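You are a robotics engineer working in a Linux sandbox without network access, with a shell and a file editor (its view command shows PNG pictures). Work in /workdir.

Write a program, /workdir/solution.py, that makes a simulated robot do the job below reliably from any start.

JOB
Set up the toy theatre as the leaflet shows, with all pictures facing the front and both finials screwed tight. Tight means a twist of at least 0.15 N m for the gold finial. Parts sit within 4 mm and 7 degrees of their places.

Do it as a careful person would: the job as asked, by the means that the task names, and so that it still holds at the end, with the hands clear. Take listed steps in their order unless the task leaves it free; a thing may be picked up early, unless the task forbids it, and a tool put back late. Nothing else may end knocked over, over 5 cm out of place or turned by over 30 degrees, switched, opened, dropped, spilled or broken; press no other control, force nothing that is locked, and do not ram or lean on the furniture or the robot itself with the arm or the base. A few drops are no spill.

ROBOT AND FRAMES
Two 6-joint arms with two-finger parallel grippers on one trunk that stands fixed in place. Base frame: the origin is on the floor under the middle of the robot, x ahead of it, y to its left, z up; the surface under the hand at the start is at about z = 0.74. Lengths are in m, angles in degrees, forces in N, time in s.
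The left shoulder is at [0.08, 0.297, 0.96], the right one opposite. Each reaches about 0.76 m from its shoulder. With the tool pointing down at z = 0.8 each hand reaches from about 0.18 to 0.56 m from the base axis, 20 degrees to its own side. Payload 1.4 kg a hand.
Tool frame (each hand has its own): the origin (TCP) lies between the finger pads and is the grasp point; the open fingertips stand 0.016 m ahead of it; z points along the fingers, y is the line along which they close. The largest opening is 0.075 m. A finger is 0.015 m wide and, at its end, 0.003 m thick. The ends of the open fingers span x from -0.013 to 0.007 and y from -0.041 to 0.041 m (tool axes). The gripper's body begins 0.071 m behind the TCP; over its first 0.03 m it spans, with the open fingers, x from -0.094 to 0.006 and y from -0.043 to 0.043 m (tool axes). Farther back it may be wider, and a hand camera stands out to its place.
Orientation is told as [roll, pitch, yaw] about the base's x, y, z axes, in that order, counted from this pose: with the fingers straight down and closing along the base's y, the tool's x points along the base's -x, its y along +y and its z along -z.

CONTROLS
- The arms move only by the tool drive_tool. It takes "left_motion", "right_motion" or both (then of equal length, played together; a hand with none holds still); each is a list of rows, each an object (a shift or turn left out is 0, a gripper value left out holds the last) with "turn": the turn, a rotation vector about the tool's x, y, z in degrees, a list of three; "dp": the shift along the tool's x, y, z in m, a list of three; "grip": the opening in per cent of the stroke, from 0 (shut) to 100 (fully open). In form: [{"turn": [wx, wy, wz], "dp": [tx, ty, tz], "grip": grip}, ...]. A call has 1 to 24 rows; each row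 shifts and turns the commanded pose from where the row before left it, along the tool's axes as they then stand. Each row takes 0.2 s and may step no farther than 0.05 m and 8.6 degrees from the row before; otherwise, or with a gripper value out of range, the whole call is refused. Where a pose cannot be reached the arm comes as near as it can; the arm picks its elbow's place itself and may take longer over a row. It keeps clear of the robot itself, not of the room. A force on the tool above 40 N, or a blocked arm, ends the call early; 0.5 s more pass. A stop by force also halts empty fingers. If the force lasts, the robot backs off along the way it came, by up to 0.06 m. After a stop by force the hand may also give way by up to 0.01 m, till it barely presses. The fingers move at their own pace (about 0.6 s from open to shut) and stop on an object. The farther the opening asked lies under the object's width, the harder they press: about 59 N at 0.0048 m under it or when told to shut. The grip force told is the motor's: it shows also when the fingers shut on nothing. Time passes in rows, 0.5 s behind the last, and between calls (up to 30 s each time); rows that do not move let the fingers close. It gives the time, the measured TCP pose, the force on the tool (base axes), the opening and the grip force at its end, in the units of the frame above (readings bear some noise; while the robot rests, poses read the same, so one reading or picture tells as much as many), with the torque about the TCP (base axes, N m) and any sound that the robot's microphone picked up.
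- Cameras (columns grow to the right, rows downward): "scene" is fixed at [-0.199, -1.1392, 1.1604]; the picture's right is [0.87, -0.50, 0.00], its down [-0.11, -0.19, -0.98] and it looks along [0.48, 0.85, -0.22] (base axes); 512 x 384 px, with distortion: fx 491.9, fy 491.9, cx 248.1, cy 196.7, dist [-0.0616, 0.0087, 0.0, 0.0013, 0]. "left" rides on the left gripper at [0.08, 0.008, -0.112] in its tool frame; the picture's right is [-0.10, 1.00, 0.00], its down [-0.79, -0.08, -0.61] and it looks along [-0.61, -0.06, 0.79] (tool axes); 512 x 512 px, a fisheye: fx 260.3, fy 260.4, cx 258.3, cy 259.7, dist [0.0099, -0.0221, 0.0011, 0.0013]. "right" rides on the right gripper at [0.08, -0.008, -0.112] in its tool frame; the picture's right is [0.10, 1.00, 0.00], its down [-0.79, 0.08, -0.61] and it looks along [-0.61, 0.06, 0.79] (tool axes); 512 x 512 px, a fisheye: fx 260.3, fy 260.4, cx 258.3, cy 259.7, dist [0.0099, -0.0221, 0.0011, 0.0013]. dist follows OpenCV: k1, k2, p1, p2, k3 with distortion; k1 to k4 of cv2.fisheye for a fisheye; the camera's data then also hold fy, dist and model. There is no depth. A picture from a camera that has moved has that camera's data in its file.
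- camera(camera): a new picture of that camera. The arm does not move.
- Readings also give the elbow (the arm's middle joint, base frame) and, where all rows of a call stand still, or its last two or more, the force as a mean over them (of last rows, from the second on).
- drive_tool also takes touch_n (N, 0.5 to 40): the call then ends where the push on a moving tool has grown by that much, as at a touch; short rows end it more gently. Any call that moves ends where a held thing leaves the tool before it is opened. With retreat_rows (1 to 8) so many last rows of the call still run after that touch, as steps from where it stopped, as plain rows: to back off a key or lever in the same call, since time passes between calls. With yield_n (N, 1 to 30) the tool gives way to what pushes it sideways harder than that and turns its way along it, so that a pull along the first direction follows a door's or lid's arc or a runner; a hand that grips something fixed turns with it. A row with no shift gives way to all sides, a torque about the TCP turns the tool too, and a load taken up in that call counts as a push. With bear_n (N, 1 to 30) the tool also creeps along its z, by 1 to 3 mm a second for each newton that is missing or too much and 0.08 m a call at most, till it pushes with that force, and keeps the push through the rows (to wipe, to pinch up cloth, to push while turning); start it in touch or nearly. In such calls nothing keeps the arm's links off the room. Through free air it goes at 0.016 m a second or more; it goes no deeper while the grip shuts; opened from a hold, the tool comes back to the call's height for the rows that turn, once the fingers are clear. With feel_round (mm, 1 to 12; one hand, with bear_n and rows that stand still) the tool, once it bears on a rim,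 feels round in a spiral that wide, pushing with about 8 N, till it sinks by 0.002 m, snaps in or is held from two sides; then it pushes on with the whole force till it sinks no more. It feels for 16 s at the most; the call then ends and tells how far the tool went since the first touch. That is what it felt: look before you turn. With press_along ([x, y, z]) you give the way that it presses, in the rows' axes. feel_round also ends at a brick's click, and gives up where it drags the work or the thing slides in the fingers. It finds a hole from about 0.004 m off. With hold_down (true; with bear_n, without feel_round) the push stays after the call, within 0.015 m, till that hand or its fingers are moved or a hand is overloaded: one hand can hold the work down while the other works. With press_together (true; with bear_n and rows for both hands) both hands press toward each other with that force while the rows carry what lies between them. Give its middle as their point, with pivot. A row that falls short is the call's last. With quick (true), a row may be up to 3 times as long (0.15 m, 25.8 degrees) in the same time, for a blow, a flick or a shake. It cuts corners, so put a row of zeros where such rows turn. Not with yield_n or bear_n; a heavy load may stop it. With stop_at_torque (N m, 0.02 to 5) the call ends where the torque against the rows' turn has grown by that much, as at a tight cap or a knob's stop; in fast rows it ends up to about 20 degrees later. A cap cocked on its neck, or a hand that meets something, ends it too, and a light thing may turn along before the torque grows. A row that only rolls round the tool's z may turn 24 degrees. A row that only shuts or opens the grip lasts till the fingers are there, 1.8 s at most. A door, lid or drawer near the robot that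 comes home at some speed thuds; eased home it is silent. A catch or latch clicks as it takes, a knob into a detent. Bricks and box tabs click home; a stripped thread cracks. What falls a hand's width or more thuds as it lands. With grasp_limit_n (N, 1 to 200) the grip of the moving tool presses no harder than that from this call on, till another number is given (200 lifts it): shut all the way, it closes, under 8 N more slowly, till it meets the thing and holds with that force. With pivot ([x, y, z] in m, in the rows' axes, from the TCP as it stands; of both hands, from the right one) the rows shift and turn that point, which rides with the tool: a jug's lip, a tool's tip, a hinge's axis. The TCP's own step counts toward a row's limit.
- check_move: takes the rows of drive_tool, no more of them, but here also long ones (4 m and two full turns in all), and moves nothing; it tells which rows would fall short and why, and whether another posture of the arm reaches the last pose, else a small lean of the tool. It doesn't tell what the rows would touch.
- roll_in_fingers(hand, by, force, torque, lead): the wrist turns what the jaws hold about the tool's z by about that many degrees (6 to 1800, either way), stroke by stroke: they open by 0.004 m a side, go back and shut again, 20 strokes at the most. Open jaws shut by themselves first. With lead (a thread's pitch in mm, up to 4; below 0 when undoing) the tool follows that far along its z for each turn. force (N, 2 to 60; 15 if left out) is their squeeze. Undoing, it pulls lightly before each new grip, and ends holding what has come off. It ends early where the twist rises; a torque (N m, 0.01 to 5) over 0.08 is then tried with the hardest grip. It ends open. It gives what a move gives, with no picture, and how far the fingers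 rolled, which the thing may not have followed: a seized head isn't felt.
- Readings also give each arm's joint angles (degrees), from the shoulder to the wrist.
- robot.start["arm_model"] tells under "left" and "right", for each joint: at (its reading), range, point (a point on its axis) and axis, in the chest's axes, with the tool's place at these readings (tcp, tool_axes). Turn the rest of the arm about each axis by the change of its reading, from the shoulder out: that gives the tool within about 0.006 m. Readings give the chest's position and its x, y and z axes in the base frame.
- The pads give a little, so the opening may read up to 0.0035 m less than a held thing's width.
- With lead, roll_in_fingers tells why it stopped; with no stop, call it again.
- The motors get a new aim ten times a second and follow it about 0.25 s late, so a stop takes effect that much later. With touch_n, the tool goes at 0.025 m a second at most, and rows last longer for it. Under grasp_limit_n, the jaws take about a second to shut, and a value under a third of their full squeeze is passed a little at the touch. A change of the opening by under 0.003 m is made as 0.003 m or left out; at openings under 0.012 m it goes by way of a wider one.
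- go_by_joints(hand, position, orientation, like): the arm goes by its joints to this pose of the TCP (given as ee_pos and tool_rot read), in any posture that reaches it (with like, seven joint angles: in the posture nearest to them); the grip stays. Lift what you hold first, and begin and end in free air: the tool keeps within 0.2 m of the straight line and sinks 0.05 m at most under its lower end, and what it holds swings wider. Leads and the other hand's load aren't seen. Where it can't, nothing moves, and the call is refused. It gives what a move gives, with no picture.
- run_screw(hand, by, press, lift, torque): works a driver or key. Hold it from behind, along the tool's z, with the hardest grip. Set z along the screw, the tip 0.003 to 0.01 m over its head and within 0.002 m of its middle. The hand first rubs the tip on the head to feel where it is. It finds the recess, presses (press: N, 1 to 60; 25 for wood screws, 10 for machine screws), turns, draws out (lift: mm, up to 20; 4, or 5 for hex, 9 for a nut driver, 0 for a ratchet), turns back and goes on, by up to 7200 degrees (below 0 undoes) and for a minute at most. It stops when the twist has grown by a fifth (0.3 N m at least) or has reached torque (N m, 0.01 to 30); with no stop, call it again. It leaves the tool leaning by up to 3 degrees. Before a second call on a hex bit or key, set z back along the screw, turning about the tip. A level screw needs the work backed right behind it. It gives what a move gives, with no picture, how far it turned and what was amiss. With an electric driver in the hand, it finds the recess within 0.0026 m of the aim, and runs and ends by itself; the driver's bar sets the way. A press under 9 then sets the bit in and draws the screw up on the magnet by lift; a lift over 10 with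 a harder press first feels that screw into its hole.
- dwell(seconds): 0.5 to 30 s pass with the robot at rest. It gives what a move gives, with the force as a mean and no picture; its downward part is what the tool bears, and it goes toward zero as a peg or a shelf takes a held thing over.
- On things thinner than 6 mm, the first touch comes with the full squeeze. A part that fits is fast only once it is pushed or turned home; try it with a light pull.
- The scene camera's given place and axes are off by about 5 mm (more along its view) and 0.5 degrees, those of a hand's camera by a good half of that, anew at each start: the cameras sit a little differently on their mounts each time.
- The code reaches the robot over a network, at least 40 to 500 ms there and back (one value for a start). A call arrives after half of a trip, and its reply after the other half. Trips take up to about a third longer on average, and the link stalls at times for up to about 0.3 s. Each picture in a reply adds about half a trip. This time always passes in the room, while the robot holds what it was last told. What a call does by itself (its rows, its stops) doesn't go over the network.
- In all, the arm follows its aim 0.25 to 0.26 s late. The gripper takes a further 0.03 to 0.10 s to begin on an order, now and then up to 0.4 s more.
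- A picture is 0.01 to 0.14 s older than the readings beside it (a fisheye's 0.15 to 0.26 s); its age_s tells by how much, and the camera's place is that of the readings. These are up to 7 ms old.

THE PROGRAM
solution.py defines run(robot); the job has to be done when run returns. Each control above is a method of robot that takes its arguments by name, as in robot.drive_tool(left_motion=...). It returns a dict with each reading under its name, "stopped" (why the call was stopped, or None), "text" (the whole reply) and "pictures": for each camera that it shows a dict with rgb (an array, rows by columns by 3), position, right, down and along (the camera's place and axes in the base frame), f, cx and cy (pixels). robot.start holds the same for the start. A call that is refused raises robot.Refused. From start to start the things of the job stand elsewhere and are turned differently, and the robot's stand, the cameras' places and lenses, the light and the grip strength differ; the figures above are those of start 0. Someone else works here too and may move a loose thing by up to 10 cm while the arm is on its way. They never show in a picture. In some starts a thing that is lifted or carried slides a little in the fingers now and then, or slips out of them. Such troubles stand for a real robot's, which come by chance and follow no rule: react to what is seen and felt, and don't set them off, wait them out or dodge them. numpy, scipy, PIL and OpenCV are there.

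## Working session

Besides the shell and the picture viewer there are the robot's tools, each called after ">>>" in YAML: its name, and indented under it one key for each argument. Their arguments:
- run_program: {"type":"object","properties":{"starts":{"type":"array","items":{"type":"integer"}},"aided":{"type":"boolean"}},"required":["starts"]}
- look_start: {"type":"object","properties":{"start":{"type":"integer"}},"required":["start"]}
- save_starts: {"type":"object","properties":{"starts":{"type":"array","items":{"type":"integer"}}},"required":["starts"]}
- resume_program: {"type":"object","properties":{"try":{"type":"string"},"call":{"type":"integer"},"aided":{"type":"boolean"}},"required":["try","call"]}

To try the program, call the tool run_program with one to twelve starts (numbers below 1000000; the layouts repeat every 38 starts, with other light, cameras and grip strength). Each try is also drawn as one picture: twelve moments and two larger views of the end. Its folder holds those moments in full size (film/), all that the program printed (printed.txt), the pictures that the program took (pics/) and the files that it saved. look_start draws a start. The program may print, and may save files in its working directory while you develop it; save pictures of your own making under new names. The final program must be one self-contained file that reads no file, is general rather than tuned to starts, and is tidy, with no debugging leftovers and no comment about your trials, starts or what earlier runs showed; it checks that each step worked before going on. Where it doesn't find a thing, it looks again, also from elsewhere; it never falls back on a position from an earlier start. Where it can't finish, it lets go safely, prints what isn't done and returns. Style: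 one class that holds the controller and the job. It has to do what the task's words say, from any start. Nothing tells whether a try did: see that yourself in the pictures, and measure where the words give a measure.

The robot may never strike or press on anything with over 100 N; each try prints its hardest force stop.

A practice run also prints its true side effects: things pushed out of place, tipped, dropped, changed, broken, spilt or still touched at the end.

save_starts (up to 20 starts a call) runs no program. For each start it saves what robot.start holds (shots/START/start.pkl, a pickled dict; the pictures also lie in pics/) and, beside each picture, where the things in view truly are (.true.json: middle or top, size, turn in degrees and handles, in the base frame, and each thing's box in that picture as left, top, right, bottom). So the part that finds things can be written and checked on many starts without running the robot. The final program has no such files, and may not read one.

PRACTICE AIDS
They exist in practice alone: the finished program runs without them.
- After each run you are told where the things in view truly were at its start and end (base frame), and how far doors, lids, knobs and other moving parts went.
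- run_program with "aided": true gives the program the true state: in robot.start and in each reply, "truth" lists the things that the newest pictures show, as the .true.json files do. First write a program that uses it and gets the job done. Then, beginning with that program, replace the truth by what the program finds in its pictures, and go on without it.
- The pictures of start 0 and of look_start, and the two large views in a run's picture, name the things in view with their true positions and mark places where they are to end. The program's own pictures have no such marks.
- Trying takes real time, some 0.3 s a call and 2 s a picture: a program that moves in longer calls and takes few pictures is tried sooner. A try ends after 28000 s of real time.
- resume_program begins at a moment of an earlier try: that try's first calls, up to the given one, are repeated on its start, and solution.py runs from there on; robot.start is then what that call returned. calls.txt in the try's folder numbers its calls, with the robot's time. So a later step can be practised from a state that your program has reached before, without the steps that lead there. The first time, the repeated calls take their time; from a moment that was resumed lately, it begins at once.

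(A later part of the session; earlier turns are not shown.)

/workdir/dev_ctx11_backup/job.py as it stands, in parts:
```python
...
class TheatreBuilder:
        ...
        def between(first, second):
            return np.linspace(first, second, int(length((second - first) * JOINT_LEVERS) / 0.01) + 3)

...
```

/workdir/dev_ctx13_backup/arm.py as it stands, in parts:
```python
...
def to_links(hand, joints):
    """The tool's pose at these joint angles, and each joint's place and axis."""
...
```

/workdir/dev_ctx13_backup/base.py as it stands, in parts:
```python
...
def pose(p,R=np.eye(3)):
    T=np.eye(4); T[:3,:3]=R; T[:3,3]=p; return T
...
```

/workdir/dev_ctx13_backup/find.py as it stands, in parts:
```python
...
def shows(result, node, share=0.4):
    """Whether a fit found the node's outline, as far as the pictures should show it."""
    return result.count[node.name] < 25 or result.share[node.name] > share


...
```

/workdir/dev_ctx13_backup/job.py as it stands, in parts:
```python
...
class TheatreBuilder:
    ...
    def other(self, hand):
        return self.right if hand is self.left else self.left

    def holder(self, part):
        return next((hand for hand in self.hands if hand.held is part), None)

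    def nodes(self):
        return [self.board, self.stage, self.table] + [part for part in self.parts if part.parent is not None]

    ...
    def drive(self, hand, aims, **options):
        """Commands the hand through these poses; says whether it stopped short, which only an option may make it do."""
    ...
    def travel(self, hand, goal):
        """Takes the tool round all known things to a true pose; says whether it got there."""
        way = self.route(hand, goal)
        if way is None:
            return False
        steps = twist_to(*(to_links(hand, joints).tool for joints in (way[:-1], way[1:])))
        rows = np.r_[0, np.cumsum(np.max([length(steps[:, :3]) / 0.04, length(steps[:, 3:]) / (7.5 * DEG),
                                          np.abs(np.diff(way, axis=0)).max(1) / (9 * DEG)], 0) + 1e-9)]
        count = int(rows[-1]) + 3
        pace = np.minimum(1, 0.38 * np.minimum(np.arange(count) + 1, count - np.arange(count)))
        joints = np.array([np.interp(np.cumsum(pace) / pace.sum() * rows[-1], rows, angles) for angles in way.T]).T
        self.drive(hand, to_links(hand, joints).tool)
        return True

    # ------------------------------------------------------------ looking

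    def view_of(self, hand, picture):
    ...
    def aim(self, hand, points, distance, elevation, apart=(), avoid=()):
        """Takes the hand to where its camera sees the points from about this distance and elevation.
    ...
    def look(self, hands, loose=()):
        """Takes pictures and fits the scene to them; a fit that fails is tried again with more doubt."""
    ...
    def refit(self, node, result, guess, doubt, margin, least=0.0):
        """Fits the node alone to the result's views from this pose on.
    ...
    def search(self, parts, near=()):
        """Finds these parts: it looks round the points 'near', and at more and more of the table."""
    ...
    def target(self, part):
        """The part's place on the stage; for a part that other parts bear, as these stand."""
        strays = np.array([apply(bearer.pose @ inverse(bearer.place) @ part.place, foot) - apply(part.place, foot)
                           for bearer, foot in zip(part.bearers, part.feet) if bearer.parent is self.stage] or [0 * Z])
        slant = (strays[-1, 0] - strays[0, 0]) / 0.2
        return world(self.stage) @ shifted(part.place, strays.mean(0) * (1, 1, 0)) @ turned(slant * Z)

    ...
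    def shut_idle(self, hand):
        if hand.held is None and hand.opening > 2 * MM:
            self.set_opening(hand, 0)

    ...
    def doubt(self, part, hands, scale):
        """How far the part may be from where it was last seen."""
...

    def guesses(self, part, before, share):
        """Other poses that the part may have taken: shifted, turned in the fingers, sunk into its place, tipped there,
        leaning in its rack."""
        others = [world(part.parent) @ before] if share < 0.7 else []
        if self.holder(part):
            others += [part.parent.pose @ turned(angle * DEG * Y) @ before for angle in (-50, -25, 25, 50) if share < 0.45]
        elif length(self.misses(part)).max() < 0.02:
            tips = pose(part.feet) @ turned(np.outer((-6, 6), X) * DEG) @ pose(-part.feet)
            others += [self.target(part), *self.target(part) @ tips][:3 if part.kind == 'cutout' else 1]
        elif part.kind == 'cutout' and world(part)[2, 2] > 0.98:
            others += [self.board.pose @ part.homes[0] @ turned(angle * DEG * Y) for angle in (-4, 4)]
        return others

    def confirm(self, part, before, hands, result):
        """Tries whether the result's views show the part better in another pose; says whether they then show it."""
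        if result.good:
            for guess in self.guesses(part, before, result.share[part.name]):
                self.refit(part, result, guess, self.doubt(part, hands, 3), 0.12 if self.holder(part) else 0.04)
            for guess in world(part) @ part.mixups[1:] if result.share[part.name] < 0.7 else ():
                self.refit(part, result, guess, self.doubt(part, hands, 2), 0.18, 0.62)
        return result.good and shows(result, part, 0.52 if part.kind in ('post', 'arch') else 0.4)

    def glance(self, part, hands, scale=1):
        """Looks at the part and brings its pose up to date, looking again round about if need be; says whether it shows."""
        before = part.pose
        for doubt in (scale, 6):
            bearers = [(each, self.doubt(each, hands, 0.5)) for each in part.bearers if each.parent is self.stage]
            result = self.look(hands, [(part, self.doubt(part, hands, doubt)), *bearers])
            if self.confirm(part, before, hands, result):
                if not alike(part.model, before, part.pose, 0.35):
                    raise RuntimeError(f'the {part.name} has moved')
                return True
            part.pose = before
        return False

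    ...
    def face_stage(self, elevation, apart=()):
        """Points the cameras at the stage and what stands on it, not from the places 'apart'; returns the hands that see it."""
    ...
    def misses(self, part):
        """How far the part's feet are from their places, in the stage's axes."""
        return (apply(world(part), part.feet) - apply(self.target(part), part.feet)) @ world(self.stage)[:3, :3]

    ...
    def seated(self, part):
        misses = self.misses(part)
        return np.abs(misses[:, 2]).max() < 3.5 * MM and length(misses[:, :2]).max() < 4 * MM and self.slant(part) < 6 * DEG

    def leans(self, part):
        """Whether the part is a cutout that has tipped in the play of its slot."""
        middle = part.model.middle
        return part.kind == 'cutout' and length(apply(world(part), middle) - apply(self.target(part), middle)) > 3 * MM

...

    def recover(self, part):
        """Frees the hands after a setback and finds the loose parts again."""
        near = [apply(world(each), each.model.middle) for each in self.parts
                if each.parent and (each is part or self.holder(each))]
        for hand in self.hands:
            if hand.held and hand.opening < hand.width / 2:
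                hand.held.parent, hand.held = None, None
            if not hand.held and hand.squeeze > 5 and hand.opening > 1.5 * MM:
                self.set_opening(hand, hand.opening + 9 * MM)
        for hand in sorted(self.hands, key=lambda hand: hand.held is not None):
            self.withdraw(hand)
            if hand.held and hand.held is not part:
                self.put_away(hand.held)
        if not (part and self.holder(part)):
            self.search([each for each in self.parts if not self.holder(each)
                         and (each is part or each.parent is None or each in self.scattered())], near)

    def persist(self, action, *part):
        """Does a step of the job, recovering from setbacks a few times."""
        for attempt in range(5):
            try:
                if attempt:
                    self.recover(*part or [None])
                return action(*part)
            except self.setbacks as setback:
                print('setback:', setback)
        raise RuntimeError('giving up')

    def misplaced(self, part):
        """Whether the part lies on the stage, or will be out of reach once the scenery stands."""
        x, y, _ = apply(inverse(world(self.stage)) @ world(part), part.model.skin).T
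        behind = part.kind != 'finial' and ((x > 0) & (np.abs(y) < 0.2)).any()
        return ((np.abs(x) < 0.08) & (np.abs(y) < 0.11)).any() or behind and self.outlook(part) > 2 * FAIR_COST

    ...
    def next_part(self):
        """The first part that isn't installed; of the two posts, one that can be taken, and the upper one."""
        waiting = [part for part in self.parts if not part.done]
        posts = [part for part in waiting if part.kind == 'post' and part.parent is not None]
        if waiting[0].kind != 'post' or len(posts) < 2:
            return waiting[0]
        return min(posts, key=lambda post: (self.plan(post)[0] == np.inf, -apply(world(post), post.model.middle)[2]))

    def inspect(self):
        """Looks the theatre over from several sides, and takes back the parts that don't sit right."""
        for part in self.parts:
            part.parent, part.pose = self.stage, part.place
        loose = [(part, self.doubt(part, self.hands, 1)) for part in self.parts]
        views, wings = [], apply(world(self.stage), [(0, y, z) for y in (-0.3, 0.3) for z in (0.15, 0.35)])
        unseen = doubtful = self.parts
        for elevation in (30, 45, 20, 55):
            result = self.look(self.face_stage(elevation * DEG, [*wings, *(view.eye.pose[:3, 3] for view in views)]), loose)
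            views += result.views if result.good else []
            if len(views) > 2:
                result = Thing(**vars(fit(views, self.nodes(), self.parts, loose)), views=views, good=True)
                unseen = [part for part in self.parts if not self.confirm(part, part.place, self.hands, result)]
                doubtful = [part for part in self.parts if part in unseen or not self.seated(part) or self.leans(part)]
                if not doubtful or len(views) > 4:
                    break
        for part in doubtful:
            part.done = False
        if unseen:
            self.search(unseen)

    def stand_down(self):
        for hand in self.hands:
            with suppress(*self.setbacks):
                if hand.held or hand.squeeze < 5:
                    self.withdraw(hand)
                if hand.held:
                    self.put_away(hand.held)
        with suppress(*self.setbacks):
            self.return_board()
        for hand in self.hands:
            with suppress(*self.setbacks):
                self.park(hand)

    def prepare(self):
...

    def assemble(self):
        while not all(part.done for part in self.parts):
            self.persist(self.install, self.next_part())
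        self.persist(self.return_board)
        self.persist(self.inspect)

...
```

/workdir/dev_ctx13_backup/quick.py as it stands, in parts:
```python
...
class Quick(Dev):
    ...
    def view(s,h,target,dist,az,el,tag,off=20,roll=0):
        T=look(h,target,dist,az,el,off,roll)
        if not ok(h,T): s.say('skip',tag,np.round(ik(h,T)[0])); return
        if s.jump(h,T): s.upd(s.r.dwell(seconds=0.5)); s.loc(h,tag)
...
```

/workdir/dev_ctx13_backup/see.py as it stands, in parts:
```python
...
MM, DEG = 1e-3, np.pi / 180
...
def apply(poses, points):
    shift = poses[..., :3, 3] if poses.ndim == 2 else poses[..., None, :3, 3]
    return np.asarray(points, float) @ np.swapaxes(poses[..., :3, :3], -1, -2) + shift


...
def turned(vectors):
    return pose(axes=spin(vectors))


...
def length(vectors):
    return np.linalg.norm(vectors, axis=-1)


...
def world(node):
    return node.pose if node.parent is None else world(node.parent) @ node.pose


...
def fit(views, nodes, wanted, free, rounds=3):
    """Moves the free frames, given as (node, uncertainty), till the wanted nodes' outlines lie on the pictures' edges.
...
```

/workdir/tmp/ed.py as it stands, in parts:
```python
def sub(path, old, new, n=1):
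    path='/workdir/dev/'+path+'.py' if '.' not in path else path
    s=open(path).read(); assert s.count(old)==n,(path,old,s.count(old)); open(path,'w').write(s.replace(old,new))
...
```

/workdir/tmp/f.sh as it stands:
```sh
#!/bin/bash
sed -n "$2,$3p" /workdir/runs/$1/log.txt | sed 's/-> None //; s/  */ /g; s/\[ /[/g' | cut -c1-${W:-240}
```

```bash
cd /workdir; grep -h '!!' runs/03[5-9]*/log.txt runs/040*/log.txt | sed 's/#[0-9]* //' | sort | uniq -c | sort -rn; W=210 tmp/f.sh 040_start165 272 326 | grep -v "aim\|> "
```

```text
     10 !! install: no hand can take the left post to its place
      5 !! install: the tower isn't found
      5 !! install: no hand can take the creature to its place
      4 !! install: the night sky isn't found
      3 !! insert: the right hand finds no free way
      2 !! peck: the left finial doesn't go in
      2 !! insert: the left post isn't seen where it should be
      1 !! travel: stopped in row 6 (right hand): the held thing left the tool; the commanded pose is now the measured one
      1 !! take: the left hand finds no free way
      1 !! take: the left finial isn't seen where it should be
      1 !! take: the fingers missed the left post
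      1 !! set_down: the left post isn't seen where it should be
      1 !! peck: the night sky doesn't go in
      1 !! move: stopped in row 8 (right hand): the held thing left the tool; the commanded pose is now the measured one
      1 !! install: the tower doesn't sit right
      1 !! install: the pine tree doesn't sit right
      1 !! insert: the tower has moved
      1 !! hand_over: the tower has moved
      1 !! hand_over: the right post isn't seen where it should be
 #150 align ok 0.8s [(1188, 0.85), (702, 0.9)] {'stage': (673, 0.95), 'tower': (267, 0.85)} r[-0.1 2. -0.4 0. 0.1 0.1] l[0.3 0.6 -1.1 -0.4 0.2 0.3] pt[0. 0.3 0.4 -1.3 0. -0.5]
 tow seen 0.81 col 0.41 sh 0.85 miss [14.8 -12.7 33.6 13.7 -12.7 34.7] tilt [-1.8 0.1 -1.7]
 #151 < move right [544.9 -30.8 883.7] 0.004 4.1s F[-0.4 -0.1 0. ] w3.2 err[-3.7 5.2 0.8 -0.1 0. 0.7]
 #153 align ok 0.5s [(1180, 0.85), (666, 0.88)] {'stage': (654, 0.96), 'tower': (246, 0.78)} r[0.2 -2.1 0.2 0.3 0. 0.1] l[1.1 -0.6 -0.2 0.3 0. -0.2] st[0.5 0.1 0. 0. 0. 0. ] pt[-0.1 -0.9 -0.3 0.3 0.1 -0.1]
 tow seen 0.81 col 0.36 sh 0.78 miss [-7.5 4.1 17.4 -7. 4.1 17.3] tilt [0.2 0.4 0.7]
 #154 < move right [545.4 -29.1 873.5] 0.002 6.9s F[-7.9 -2.6 1.4] w3.2 err[0.5 1.2 2.8 0.6 0.2 -0.1]
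 #156 align ok 0.6s [(1231, 0.84), (641, 0.88)] {'stage': (678, 0.92), 'tower': (229, 0.79)} r[0.9 -0.6 0.8 0. 0. -0.1] l[0.1 0.1 -0. 0. 0. 0. ] pt[-0. 0. -0. -0.1 0.1 0. ]
 tow seen 0.75 col 0.35 sh 0.79 miss [-0.5 3.8 9.2 -0.5 3.8 8.8] tilt [0.6 0.3 0.1]
 #157 < move right [545.5 -31.2 884. ] 0.004 4.9s F[-0.9 0. 0. ] w3.2 err[0.2 1.7 2.6 0.3 0.1 0.2]
 #158 < move right [545.5 -31.2 873.5] 0.002 3.3s F[-1.7 0.1 0.1] w3.2 err[0.2 1.7 5.8 0.5 -0.2 0.2]
 #160 align ok 0.3s [(1204, 0.85), (645, 0.9)] {'stage': (691, 0.93), 'tower': (229, 0.84)} r[-1.4 0.3 0.2 0. -0. 0.1] l[0.1 0. -0. 0. 0. 0. ] pt[0.3 -0.1 0. 0. -0.1 -0. ]
 tow seen 0.76 col 0.34 sh 0.84 miss [1.3 -0.4 11.6 1.4 -0.4 11.3] tilt [0.5 -0.3 0.1]
 #161 < move right [545. -30.8 884. ] 0.004 3.3s F[-2.9 -0.4 -0.5] w3.2 err[0.9 1.6 5.7 0.4 -0.3 0. ]
 #162 < move right [545. -30.8 873.5] 0.002 6.1s F[1.1 0.1 3.2] w3.2 err[0.3 -0.6 3.6 0.1 -0.2 -0.1]
 #164 align ok 0.3s [(1199, 0.85), (663, 0.88)] {'stage': (706, 0.92), 'tower': (237, 0.8)} r[-0.9 0.4 -0.1 0. 0.1 0.1] l[0.1 0. 0. 0. -0. 0. ] pt[-0.1 -0.2 0.1 -0.1 0. -0. ]
 tow seen 0.79 col 0.33 sh 0.80 miss [0.8 -2.8 9.8 0.6 -2.8 9.8] tilt [0.1 -0.1 -0.2]
 #165 < move right [545.1 -29.7 883.9] 0.004 4.5s F[-2. -1.1 -0.7] w3.2 err[-1.4 0.1 -3.4 -0.1 0.5 -0.1]
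 #166 < move right [545.1 -29.7 873.4] 0.002 4.9s F[-0.9 0.9 2. ] w3.2 err[-0.3 -0. 3.8 -0. 0.2 -0.1]
 #168 align ok 0.3s [(1195, 0.85), (660, 0.9)] {'stage': (697, 0.93), 'tower': (247, 0.83)} r[-2. 1. -0.6 -0.1 -0. 0.2] l[0. 0. 0. 0. 0. 0.] pt[-0.4 0.6 0.1 0.1 0.2 0. ]
 tow seen 0.77 col 0.35 sh 0.83 miss [-0.1 -2.1 10. -0.3 -2.1 9.9] tilt [0.1 0.4 -0.3]
 #169 < move right [544.1 -29.9 883.7] 0.004 4.9s F[1.4 -0.5 -0.2] w3.2 err[-2.1 -0.2 -3.7 -0. 0.6 0.2]
 #171 align ok 0.2s [(1185, 0.86), (653, 0.88)] {'stage': (676, 0.95), 'tower': (247, 0.8)} r[-0.9 0.3 0.1 0. 0. 0.1] l[0. 0. 0. 0. -0. 0.] pt[0.1 -0.5 -0.2 -0.1 -0.1 -0.2]
 tow seen 0.82 col 0.36 sh 0.80 miss [-4.2 -2. 12.5 -4.3 -2. 12.6] tilt [-0.1 0.6 -0.1]
 #172 < move right [544.1 -29.5 873.4] 0.002 6.3s F[-3.6 -2.6 0.5] w3.2 err[-1.8 0.2 3. -0. 0.3 -0. ]
 #174 align ok 0.2s [(1176, 0.86), (653, 0.88)] {'stage': (670, 0.95), 'tower': (246, 0.8)} r[0.1 -0.1 -0.2 0. 0.1 -0.1] l[0. 0. 0. 0. -0. 0.] pt[0.1 -0.3 -0. -0.1 -0.1 -0.1]
 tow seen 0.77 col 0.35 sh 0.80 miss [-3.5 -0.4 9.6 -3.5 -0.4 9.7] tilt [-0.1 0.3 -0. ]
 #175 < move right [546.2 -29.9 883.9] 0.004 4.2s F[-2.6 -0.4 -1.1] w3.2 err[-2.1 0.7 -0.3 -0.1 0.2 -0.1]
 #176 < move right [546.2 -29.9 873.4] 0.002 4.6s F[1.3 0. 1.5] w3.2 err[-0.5 -0.3 1.8 -0. 0. 0. ]
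 #178 align ok 0.7s [(1190, 0.84), (640, 0.89)] {'stage': (684, 0.91), 'tower': (230, 0.82)} r[0.1 0. 1. 0. 0. -0. ] l[-0. -0. 0. 0. -0. 0.] pt[-0.2 0.8 0.3 0.2 0.1 0.1]
 tow seen 0.78 col 0.34 sh 0.82 miss [0.1 0.4 7.8 0.3 0.4 7.7] tilt [0.1 0.1 0.2]
 #179 < move right [545.3 -29.7 862.7] 0.002 5.6s F[2.5 -0.4 3.5] w3.2 err[0. 1.1 10.8 0.5 -0.1 -0.2]
 #181 align ok 0.5s [(1203, 0.84), (645, 0.89)] {'stage': (695, 0.91), 'tower': (240, 0.81)} r[-1.2 0.6 -1.2 0. -0. 0.2] l[-0. -0. 0. 0. -0. 0.] st[0.2 0.3 0. 0. 0. 0. ] pt[0.1 -0.3 -0. -0.2 -0. 0. ]
 tow seen 0.77 col 0.33 sh 0.81 miss [0.6 -0.1 7.2 0.4 -0.1 7. ] tilt [0.3 -0. -0.3]
 #183 sweep 24 False J6 -113 Tz 0.0 F [0.9 0.6 2.1] err [-0.8 1.2 4.2]
 #184 < move right [545.5 -29.6 862.7] 0.002 3.2s F[2.3 0.7 3. ] w3.2 err[1. 0.3 4.3 0.1 -0.2 -0.5]
 #186 align ok 0.3s [(1171, 0.85), (639, 0.87)] {'stage': (692, 0.93), 'tower': (230, 0.77)} r[-0.3 -0.2 0.2 0.1 -0. 0.1] l[-0. -0. 0. 0. -0. 0.] pt[-0.1 -0.5 -0.2 -0.1 0. -0. ]
 tow seen 0.71 col 0.32 sh 0.77 miss [0.7 -0.3 -0.3 0.4 -0.3 -0.2] tilt [-0. 0. -0.5]
 #186 < peck 117.1s 
 #187 < move right [545.7 -29.2 867. ] 0.002 5.3s F[-4.1 -1.2 0.7] w3.2 err[-0.3 -0.4 0.1 -0.1 -0.1 -0.1]
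 #188 < set_opening right 0.013 2.4s F[1.1 0.4 0.4] w13.2
 #189 < move right [544.8 -45.1 912.8] 1.9s F[-1. -0.8 -0.9] w13.2 err[-0.8 1.2 1.6 -0.2 0.1 -0. ]
 #191 align ok 0.4s [(1189, 0.82), (659, 0.91)] {'stage': (624, 0.97), 'tower': (285, 0.72)} r[-2.7 2.3 1.3 -0. 0. 0.2] l[-0.5 -0.2 0.2 0. -0. 0.1] st[-0.3 0. 0. 0. 0. -0. ] pt[0.1 0.4 -0.2 -0.3 0.2 -0. ]
 tow seen 0.87 col 0.27 sh 0.79 miss [-0.8 1. 1.7 -0.8 1.1 4.4] tilt [-4. -1.5 0.1]
#191 !! install: the tower doesn't sit right
== checkpoint 191 RECOVER t=307.9
#192 < move left [452.8 7.1 906.2] 2.0s F[0. -1.1 -0.7] w0.0 err[0.7 -0.4 -0.2 -0. -0.3 -0.2]
#193 < move right [546.1 -55.1 940.4] 1.2s F[4.8 1.2 1.4] w13.2 err[-1.6 1.7 -0.4 -0.1 0.2 0.2]
```

```bash
cd /workdir; W=210 tmp/f.sh 040_start173 170 214 | grep -v "aim\|> "
```

```text
 #88 align ok 0.3s [(751, 0.88), (1150, 0.89)] {'stage': (897, 0.96), 'pine tree': (216, 0.8)} l[0.1 0.7 -0.8 -0.1 -0.1 0. ] r[4.2 -2.8 -1.1 0.4 0.6 -0.1] pt[-0.4 -3.5 -0.8 -1.7 0.2 -0.3]
 pin seen 0.83 col 0.45 sh 0.80 miss [-1. -0.8 41.3 -1.1 -0.8 41.8] tilt [-1.4 0.3 -0.4]
 #89 < move left [522.1 -40.5 861.8] 0.004 4.1s F[-0.4 0.3 0.7] w3.0 err[0.7 0. 0.8 -0.1 0.1 0.1]
 #91 align ok 0.3s [(732, 0.88), (1103, 0.89)] {'stage': (889, 0.96), 'pine tree': (206, 0.83)} l[0.2 0.7 -0.3 -0.1 0. -0.1] r[0. -0.2 -0. -0. -0. 0. ] pt[0.2 1. 0.3 0.6 -0.1 -0.1]
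 pin seen 0.85 col 0.45 sh 0.83 miss [1.4 1.4 18.3 1.4 1.4 18.1] tilt [0.6 -0.1 0.2]
 #92 < move left [522.2 -40.6 850.8] 0.002 4.1s F[1.8 -0.2 1.4] w3.0 err[0.8 -0.4 7. -0. -0.3 0.1]
 #94 align ok 0.6s [(724, 0.87), (1093, 0.89)] {'stage': (881, 0.95), 'pine tree': (209, 0.83)} l[0.1 0.3 -0. -0. 0.1 -0. ] r[-0. -0.1 0. -0. -0. -0. ] pt[0.1 1.2 0.9 0.7 -0.1 -0. ]
 pin seen 0.82 col 0.38 sh 0.83 miss [1.6 0.9 14.5 1.7 0.9 14.2] tilt [0.7 -0.4 0.2]
 #95 < move left [521.3 -41.3 860.2] 0.004 4.6s F[0.3 0.8 0.4] w3.0 err[0.3 0.2 -2.2 0.3 0.1 0.2]
 #96 < move left [521.3 -41.3 849.7] 0.002 3.9s F[0.5 0.7 0.2] w3.0 err[1.4 -0. 4.2 -0.1 -0.3 0.3]
 #98 align ok 0.2s [(694, 0.85), (1079, 0.89)] {'stage': (863, 0.95), 'pine tree': (210, 0.78)} l[-0.6 -0.7 0.9 0.2 -0. 0.1] r[0. -0.1 -0. -0. -0. -0. ] pt[0.1 0.5 0.4 0.2 -0.1 -0. ]
 pin seen 0.85 col 0.41 sh 0.78 miss [0.1 -1.2 11. 0.2 -1.2 11. ] tilt [0.2 -0.3 0.1]
 #99 < move left [521.3 -41. 859.7] 0.004 4.3s F[-4. 1.3 -1.5] w3.0 err[-0.3 -1.3 -1. 0.1 -0.1 -0.1]
 #100 < move left [521.3 -41. 849.2] 0.002 5.6s F[3. -0.8 1.4] w3.0 err[0.5 -0.6 0. -0.2 -0.3 -0.1]
 #102 align ok 0.3s [(666, 0.84), (1033, 0.9)] {'stage': (853, 0.94), 'pine tree': (188, 0.74)} l[-0.1 -0.2 0.3 0.1 0. 0.1] r[-0. -0. -0. -0. -0. -0.] pt[-0.2 -0.9 -0. -0.4 0.1 -0. ]
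 pin seen 0.81 col 0.41 sh 0.74 miss [-0.5 -2.2 6.3 -0.5 -2.2 6.6] tilt [-0.6 -0.2 -0.1]
 #103 < move left [522.4 -40.7 838.9] 0.002 7.0s F[1.8 -0.4 2.7] w3.0 err[0.1 -1. 8.3 -0.6 0. -0.2]
 #105 align ok 0.3s [(683, 0.85), (1051, 0.9)] {'stage': (855, 0.94), 'pine tree': (209, 0.74)} l[-0.4 -0.3 0.1 0.1 0. 0. ] r[0. -0. -0. -0. -0. -0.] pt[-0.1 -0.4 -0. -0.2 0.1 0. ]
 pin seen 0.83 col 0.37 sh 0.74 miss [-0.4 -2.7 4.4 -0.4 -2.7 4.7] tilt [-0.8 0.1 -0.2]
 #107 sweep 24 False J6 -52 Tz -0.02 F [-1.9 1.7 1.5] err [-1.6 -1. 8.3]
 #108 < move left [522.4 -40.6 839. ] 0.002 3.7s F[6.9 -2.8 2.1] w3.0 err[-0.6 -2.8 9. -1.1 0.3 -0.2]
 #110 align ok 0.4s [(685, 0.85), (1038, 0.89)] {'stage': (849, 0.94), 'pine tree': (202, 0.72)} l[1.6 1. -0.5 -0.1 0. -0.1] r[0. -0. -0. -0. -0. 0.] pt[-0. 0.5 -0.2 0.3 -0. -0.1]
 pin seen 0.85 col 0.39 sh 0.72 miss [-0.2 -2.3 4.2 -0.3 -2.3 4.5] tilt [-0.8 0.3 -0.2]
 #112 sweep 24 False J6 -52 Tz 0.01 F [-4.3 2.3 2. ] err [-2.2 0.5 13.3]
 #113 < move left [522.6 -40.8 833.1] 0.002 4.1s F[2.1 0.1 3.5] w3.0 err[-0.6 -1.7 13.4 -1.2 0.3 -0.2]
 #115 align ok 0.3s [(687, 0.84), (1042, 0.9)] {'stage': (853, 0.95), 'pine tree': (210, 0.72)} l[0.2 0.7 -1. -0.1 -0. -0. ] r[-0.1 0.1 -0. -0.1 0. -0. ] pt[-0. 0.6 -0.1 0.4 0. 0. ]
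 pin seen 0.86 col 0.35 sh 0.72 miss [-0.2 -2.1 3.9 -0.2 -2.1 4.2] tilt [-0.8 0.2 -0.1]
 #115 < peck 104.7s 
 #116 < move left [522.5 -40.8 843.1] 0.002 4.5s F[1.6 0.4 3.1] w3.0 err[-0.1 -0.7 3.8 -0.9 0.2 -0.2]
 #117 < set_opening left 0.013 1.9s F[-0.1 0.6 -0.2] w12.9
 #118 < move left [522.8 -22.4 877.7] 2.0s F[-3.9 1.3 -1.1] w12.9 err[0.3 -0.5 0.8 0.2 -0.1 0.1]
 #120 align ok 0.3s [(831, 0.86), (1156, 0.87)] {'stage': (895, 0.95), 'pine tree': (274, 0.76)} l[-1.3 -1.1 1.6 0.1 0. 0.2] r[0. -0. 0. -0. -0. -0.] pt[0.3 0. -0. -0. -0. -0.2]
 pin seen 0.85 col 0.48 sh 0.76 miss [0. -2.1 3.9 -0.1 -2.1 4.2] tilt [-0.9 0.1 -0.4]
#120 !! install: the pine tree doesn't sit right
== checkpoint 120 RECOVER t=217.3
#121 < move left [522. -11.5 905. ] 1.8s F[0.1 -0.5 -1.1] w12.9 err[-0. 0.6 -0.8 0.2 0.3 -0. ]
#122 < move right [440.4 -113.3 909.5] 1.4s F[0.2 0.6 -0.1] w0.0 err[-0.6 0.7 0.7 0.1 0. 0.1]
```

```bash
cd /workdir; cat tmp/ed.py; cat dev/harness.py; cat build.py; grep -h "< travel" runs/040*/log.txt runs/036*/log.txt | sed 's/.*err\[ *//' | awk '{e=sqrt($1*$1+$2*$2+$3*$3); print int(e/3)*3}' | sort -n | uniq -c
```

```text
def sub(path, old, new, n=1):
    path='/workdir/dev/'+path+'.py' if '.' not in path else path
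    s=open(path).read(); assert s.count(old)==n,(path,old,s.count(old)); open(path,'w').write(s.replace(old,new))
def between(path, a, b, new):
    path='/workdir/dev/'+path+'.py'; s=open(path).read(); i=s.index(a); j=s.index(b,i); open(path,'w').write(s[:i]+new+s[j:])
# development only: logs, overlays and checkpoints round the builder
import pickle as _pk, time as _time, os as _os, traceback as _tb
np.set_printoptions(precision=1, suppress=True, linewidth=200)
_K = np.r_[[1e3] * 3, [1 / DEG] * 3]
_log = None
def say(*a):
    global _log
    _log = _log or open('log.txt', 'w'); print(*a, file=_log, flush=True)
def _overlay(view, nodes, wanted):
    im = cv2.resize(np.clip(255 * (view.rgb.clip(0) / 255) ** 0.85, 0, 255).astype(np.uint8), None, fx=2, fy=2, interpolation=cv2.INTER_CUBIC)
    m = outlines(view, nodes, wanted)
    if len(m.owner):
        st, me = find_steps(m, 3); f = ((abs(st) < 1.2) & (me > 0.15)).any(1)
        for p, g in zip(m.pixels, f):
            c = ((p + 0.5) * 2 - 0.5) * 16; cv2.circle(im, (int(c[0]), int(c[1])), 12, (0, 255, 0) if g else (255, 0, 255), -1, cv2.LINE_AA, 4)
    return im[..., ::-1]
class Spy:
    def __init__(s, robot): s.r = robot; s.start = robot.start; s.Refused = getattr(robot, 'Refused', Exception); s.n = 0; s.t = 0; s.calls = []; s.last = {}
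    def __getattr__(s, name):
        def f(**kw):
            r = getattr(s.r, name)(**kw); s.n += 1; s.t = r.get('time', s.t)
            if name != 'camera': s.last = r
            s.calls.append((s.n, name, kw, {k: v for k, v in r.items() if k not in ('pictures', 'text')}))
            extra = [l for l in r['text'].split('\n') if l and not l.startswith(('left_', 'right_', 'chest', 'time', 'left joints', 'right joints'))] if name != 'camera' else []
            if r['stopped'] or extra: say(f'   #{s.n} {name} !', r['stopped'], extra)
            return r
        return f
class Dev(TheatreBuilder):
    depth = 0; QUIET = ('other', 'nodes', 'call', 'room', 'balls', 'body', 'view_of', 'snap', 'keep', 'drive', 'route', 'align', 'look', 'misses', 'goal_costs', 'source_costs', 'meeting', 'watch', 'glance', 'above', 'glide', 'doubt', 'standoff', 'withdraw', 'close_in', 'let_go', 'target', 'stroke', 'scattered', 'swung', 'pulled', 'shut_idle', 'squeeze', 'engaged', 'seated', 'free_spots', 'handle_hold', 'next_part', 'build', 'reach', 'outlook', 'holder', 'crossing', 'guesses', 'refit', 'touch', 'board_in', 'slant', 'leans', 'settle', 'regrip', 'prepare', 'assemble', 'misplaced')
    def __init__(s, robot):
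        super().__init__(Spy(robot)); s.lessons = []; _os.makedirs('ov', exist_ok=True)
    def align(s, views, loose=(), *a, **kw):
        before = [v.hand.tool.pose for v in views] + [s.stage.pose] + [n.pose for n, _ in loose]; t = _time.time()
        r = super().align(views, loose, *a, **kw)
        after = [v.hand.tool.pose for v in views] + [s.stage.pose] + [n.pose for n, _ in loose]
        say('  ' * s.depth + f'#{s.robot.n} align', 'ok' if r.good else 'BAD', f'{_time.time()-t:.1f}s', [(c, round(float(x), 2)) for c, x in r.by_view], {k: (r.count[k], round(x, 2)) for k, x in r.share.items() if k != 'board'},
            *[f'{n}{twist_to(x, y) * _K}' for n, x, y in zip([v.hand.name[0] for v in views] + ['st'] + ['pt'] * 9, before, after) if n != 'st' or np.abs(twist_to(x, y) * _K).max() > 0.25])
        for k, v in enumerate(views):
            n = s.robot.n - len(views) + 1 + k
            cv2.imwrite(f'ov/{n:03d}_{v.hand.name}.jpg', _overlay(v, s.nodes(), [x for x in s.nodes() if x is not s.table]))
            root = np.eye(6)
            s.lessons.append(dict(n=n, hand=v.hand.name, good=r.good, joints=v.hand.joints, read=v.hand.read, tool=v.hand.tool.pose, before=before[k], eye=v.hand.eye.pose, opening=v.hand.opening, held=v.hand.held and v.hand.held.name,
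                                  poses={x.name: world(x) for x in s.nodes() + v.blinds}, by_view=r.by_view[k]))
        return r
    def confirm(s, part, before, hands, r):
        ok = super().confirm(part, before, hands, r); m = s.misses(part) * 1e3
        seen, col = agreement(r.views, s.nodes(), part)
        say('  ' * s.depth + f'      {part.name[:3]} {"" if ok else "NOT "}seen {seen:.2f} col {col.mean():.2f} sh {r.share[part.name]:.2f}', *(('miss', m.ravel(), 'tilt', spin_of((inverse(s.target(part)) @ world(part))[:3, :3]) / DEG) if np.abs(m).max() < 45 else ()))
        return ok
    def glide(s, hand, aim, step, **kw):
        d = (aim - hand.aim)[:3, 3]; r0 = hand.read; r = super().glide(hand, aim, step, **kw)
        if _tb.extract_stack()[-2].name != 'move': say('  ' * s.depth + f'#{s.robot.n} glide', d * 1e3, 'went', (hand.read - r0)[:3, 3] * 1e3, 'lead', (hand.aim - hand.read)[:3, 3] * 1e3, 'F', s.reading(hand))
        return r
    def reading(s, h): return np.array(s.robot.last.get(h.name + '_wrist_force', (0, 0, 0)))
    def persist(s, action, *part):
        s.checkpoint(part[0].name if part else 'step'); return TheatreBuilder.persist(s, action, *part)
    def recover(s, part):
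        s.checkpoint('RECOVER'); return TheatreBuilder.recover(s, part)
    def sweep(s, hand, tools, **kw):
        r = super().sweep(hand, tools, **kw)
        say('  ' * s.depth + f'#{s.robot.n} sweep {len(tools)}', r, 'J6', round(hand.joints[5] / DEG), 'Tz', hand.twist, 'F', s.reading(hand), 'err', (hand.tool.pose - tools[-1])[:3, 3] * 1e3); return r
    def plan(s, part):
        t = _time.time(); c, holds = super().plan(part)
        say('  ' * s.depth + f'#{s.robot.n} plan {part.name} {c:.1f}', *[f'{h.hand.name[0]}{h.width*1e3:.0f}' for h in holds], f'{_time.time()-t:.0f}s'); return c, holds
    def locate(s, parts, views):
        t = _time.time(); _pk.dump((parts, views, s.nodes()), open(f'views_{s.robot.n:03d}.pkl', 'wb')); r = super().locate(parts, views)
        say('  ' * s.depth + f'#{s.robot.n} locate {len(views)} views {_time.time()-t:.0f}s', *[f'{p.name} ' + ('MISSING' if p in r else str(apply(inverse(s.table.pose) @ world(p), p.model.middle) * 1e3)) for p in parts]); return r
    def find_leaflet(s, views):
        super().find_leaflet(views); say('  ' * s.depth + 'leaflet', s.leaflet.pose[:2, 3] * 1e3, spin_of(s.leaflet.pose[:3, :3])[2:] / DEG, round(s.leaflet.evidence))
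    def checkpoint(s, tag):
        _pk.dump({k: v for k, v in vars(s).items() if k not in ('robot', 'lessons', 'setbacks')}, open(f'state_{s.robot.n:03d}.pkl', 'wb')); say(f'== checkpoint {s.robot.n} {tag} t={s.robot.t}')
def _short(x):
    if isinstance(x, Thing): return getattr(x, 'name', 'thing')
    if isinstance(x, np.ndarray): return str(x[:3, 3] * 1e3) if x.shape == (4, 4) else str(x) if x.size < 7 else 'array'
    if isinstance(x, (list, tuple)): return '[' + ','.join(_short(y) for y in x[:4]) + ']'
    return f'{x:.4g}' if isinstance(x, float) else str(x)
def _wrap(name):
    def f(s, *a, **kw):
        t = _time.time(); big = name not in ('move', 'set_opening', 'travel')
        if big: say('  ' * s.depth + f'#{s.robot.n} > {name}', *map(_short, a))
        s.depth += 1
        try: r = getattr(TheatreBuilder, name)(s, *a, **kw)
        except RuntimeError as e:
            if not hasattr(e, 'told'): e.told = say(f'#{s.robot.n} !! {name}:', e)
            raise
        finally: s.depth -= 1
        more = ''
        if not big: h = a[0]; more = f'F{s.reading(h)} w{h.opening*1e3:.1f}' + (f' err{np.r_[(h.tool.pose[:3,3]-a[1][:3,3])*1e3, spin_of(h.tool.pose[:3,:3]@a[1][:3,:3].T)/DEG]}' if name != 'set_opening' else '')
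        say('  ' * s.depth + f'#{s.robot.n} < {name}', *(() if big else map(_short, a)), '->', _short(r), f'{_time.time()-t:.1f}s', more); return r
    return f
for _n, _f in list(vars(TheatreBuilder).items()):
    if callable(_f) and not _n.startswith('_') and _n not in Dev.QUIET and _n not in vars(Dev): setattr(Dev, _n, _wrap(_n))
def run(robot):
    t = _time.time()
    if 'RESUME' in globals():
        d = Dev.__new__(Dev); d.robot = Spy(robot); d.lessons = []; _os.makedirs('ov', exist_ok=True); restore(d, '/workdir/runs/' + RESUME); Dev.prepare = lambda s: all(p.done for p in s.parts) and s.inspect()
    else: d = Dev(robot)
    try: dev_main(d)
    except Exception: say(_tb.format_exc()); print(_tb.format_exc().strip().split('\n')[-1])
    finally:
        _pk.dump((d.lessons, d.robot.calls), open('record.pkl', 'wb')); d.checkpoint('end'); print(f'real {_time.time()-t:.0f}s')
def restore(d, path):
    vars(d).update(_pk.load(open(path, 'rb'))); d.setbacks = (RuntimeError, d.robot.Refused); d.depth = 0; d.robot.n = int(path.split('_')[-1][:-4]); renew(d)
def renew(d):
    fresh = make_parts(); d.P = {p.name: p for p in d.parts}; d.parts = [d.P[f.name] for f in fresh]
    for f, p in zip(fresh, d.parts):
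        for k, v in vars(f).items():
            if k not in ('parent', 'pose', 'done') or not hasattr(p, k): setattr(p, k, [d.P[x.name] for x in v] if k == 'bearers' else v)
        p.grips = make_grips(p)
    if not hasattr(d, 'leaflet'): d.leaflet = Thing(pose=pose((0.165, -0.05, -0.024)), half_width=0.34, evidence=60)
    if d.table.parent is not None:
        d.table.parent, d.table.pose = None, d.board.pose
        for p in d.parts: p.done = p.parent is d.stage
        for h in d.hands: h.squeeze = h.twist = 0
import sys,re
def body(n): return re.sub(r'^from (see|kit|arm|find|plan|job) import \*\n+','',open(f'/workdir/dev/{n}.py').read(),flags=re.M).strip('\n')
import os
src='\n\n\n'.join(body(n) for n in('see','kit','arm','find','plan','job') if os.path.exists(f'/workdir/dev/{n}.py'))+'\n'
if len(sys.argv)>1:
    main=open(sys.argv[1]).read() if sys.argv[1].endswith('.py') else (f'RESUME={sys.argv[1]!r}\n' if '/' in sys.argv[1] else '')+'def dev_main(d): d.build()\n'
    src+='\n\n'+open('/workdir/dev/harness.py').read()+main
open('/workdir/solution.py','w').write(src); compile(src,'solution.py','exec')
    925 0
    654 3
     52 6
      5 9
      1 12
      1 66
      3 237
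```

```bash
cd /workdir; cat > tmp/e16.py <<'E'
from ed import *
sub('job', """        self.drive(hand, to_links(hand, joints).tool)
        return True
""", """        self.drive(hand, to_links(hand, joints).tool)
        if length(hand.tool.pose[:3, 3] - goal[:3, 3]) > 0.03:
            raise RuntimeError(f'the {hand.name} hand is held up on its way')
        return True
""")
between('job', "    def guesses(self", "    def glance(self", '''    def guesses(self, part, before, share):
        """Other poses that the part may have taken: shifted, sunk into its place, tipped there, leaning in its rack."""
        others = [world(part.parent) @ before] if share < 0.7 else []
        if self.holder(part):
            return others
        if length(self.misses(part)).max() < 0.02:
            tips = pose(part.feet) @ turned(np.outer((-6, 6), X) * DEG) @ pose(-part.feet)
            others += [self.target(part), *self.target(part) @ tips][:3 if part.kind == 'cutout' else 1]
        elif part.kind == 'cutout' and world(part)[2, 2] > 0.98:
            others += [self.board.pose @ part.homes[0] @ turned(angle * DEG * Y) for angle in (-4, 4)]
        return others

    def upsets(self, part, before, result):
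        """Quite different poses, which take strong evidence: mixed up with the present one, or turned in the fingers."""
        share, count = result.share[part.name], result.count[part.name]
        others = [*world(part) @ part.mixups[1:]] if share < 0.7 else []
        if self.holder(part) and share < 0.45 and count > 50:
            others += [part.parent.pose @ turned(angle * DEG * Y) @ before for angle in (-50, -25, 25, 50)]
        return others

    def confirm(self, part, before, hands, result):
        """Tries whether the result's views show the part better in another pose; says whether they then show it."""
        if result.good:
            for guess in self.guesses(part, before, result.share[part.name]):
                self.refit(part, result, guess, self.doubt(part, hands, 3), 0.12 if self.holder(part) else 0.04)
            for guess in self.upsets(part, before, result):
                self.refit(part, result, guess, self.doubt(part, hands, 3 if self.holder(part) else 2), 0.18, 0.62)
        return result.good and shows(result, part, 0.52 if part.kind in ('post', 'arch') else 0.4)

''')
sub('job', """    def recover(self, part):
""", '''    def examine(self, part):
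        """Has the other hand look how the part sits in the fingers that hold it."""
        hand = self.holder(part)
        self.shut_idle(self.other(hand))
        if self.aim(self.other(hand), apply(world(part), part.model.skin[::60]), 0.22, 35 * DEG, [world(hand.eye)[:3, 3]]):
            with suppress(RuntimeError):
                self.glance(part, self.hands, 3)

    def recover(self, part):
''')
sub('job', """        if not (part and self.holder(part)):
            self.search([each""", """        if part and self.holder(part):
            self.examine(part)
        else:
            self.search([each""")
between('job', "    def persist(self", "    def misplaced(self", '''    def persist(self, action, *part):
        """Does a step of the job, recovering from setbacks a few times; says whether there were any."""
        for attempt in range(5):
            try:
                if attempt:
                    self.recover(*part or [None])
                action(*part)
                return attempt > 0
            except self.setbacks as setback:
                print('setback:', setback)
        raise RuntimeError('giving up')

''')
between('job', "    def inspect(self", "    def stand_down(self", '''    def inspect(self):
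        """Looks the installed parts over from several sides, and takes back those that don't sit right."""
        unseen = doubtful = parts = [part for part in self.parts if part.done]
        for part in parts:
            part.parent, part.pose = self.stage, part.place
        loose = [(part, self.doubt(part, self.hands, 1)) for part in parts]
        views, wings = [], apply(world(self.stage), [(0, y, z) for y in (-0.3, 0.3) for z in (0.15, 0.35)])
        for elevation in (30, 45, 20, 55):
            result = self.look(self.face_stage(elevation * DEG, [*wings, *(view.eye.pose[:3, 3] for view in views)]), loose)
            views += result.views if result.good else []
            if len(views) > 2:
                result = Thing(**vars(fit(views, self.nodes(), parts, loose)), views=views, good=True)
                unseen = [part for part in parts if not self.confirm(part, part.place, self.hands, result)]
                doubtful = [part for part in parts if part in unseen or not self.seated(part) or self.leans(part)]
                if not doubtful or len(views) > 4:
                    break
        for part in doubtful:
            part.done = False
        if unseen:
            self.search(unseen)

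''')
between('job', "    def assemble(self", "        except self.setbacks as setback:\n            print(setback)", '''    def finished(self):
        return all(part.done for part in self.parts)

    def assemble(self):
        """Installs the parts in turn, and inspects the work after setbacks, before the frame closes it in and at the end."""
        for _ in range(2 * len(self.parts)):
            part = self.next_part()
            troubled = self.persist(self.install, part)
            if self.finished():
                self.persist(self.return_board)
            if troubled or part.name == 'night sky' or self.finished():
                self.persist(self.inspect)
            if self.finished():
                return

    def build(self):
        try:
            self.prepare()
            self.assemble()
''')
sub('harness', "'guesses', ", "'guesses', 'upsets', 'finished', ")
E
PYTHONPATH=tmp python tmp/e16.py && python build.py dev && sed -n '/def build/,$p' dev/job.py
```

```text
    def build(self):
        try:
            self.prepare()
            self.assemble()
        except self.setbacks as setback:
            print(setback)
        self.stand_down()
        undone = [part.name for part in self.parts if not part.done]
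        print('Not done: ' + ', '.join(undone) if undone else 'The theatre is set up.')


def run(robot):
    TheatreBuilder(robot).build()
```

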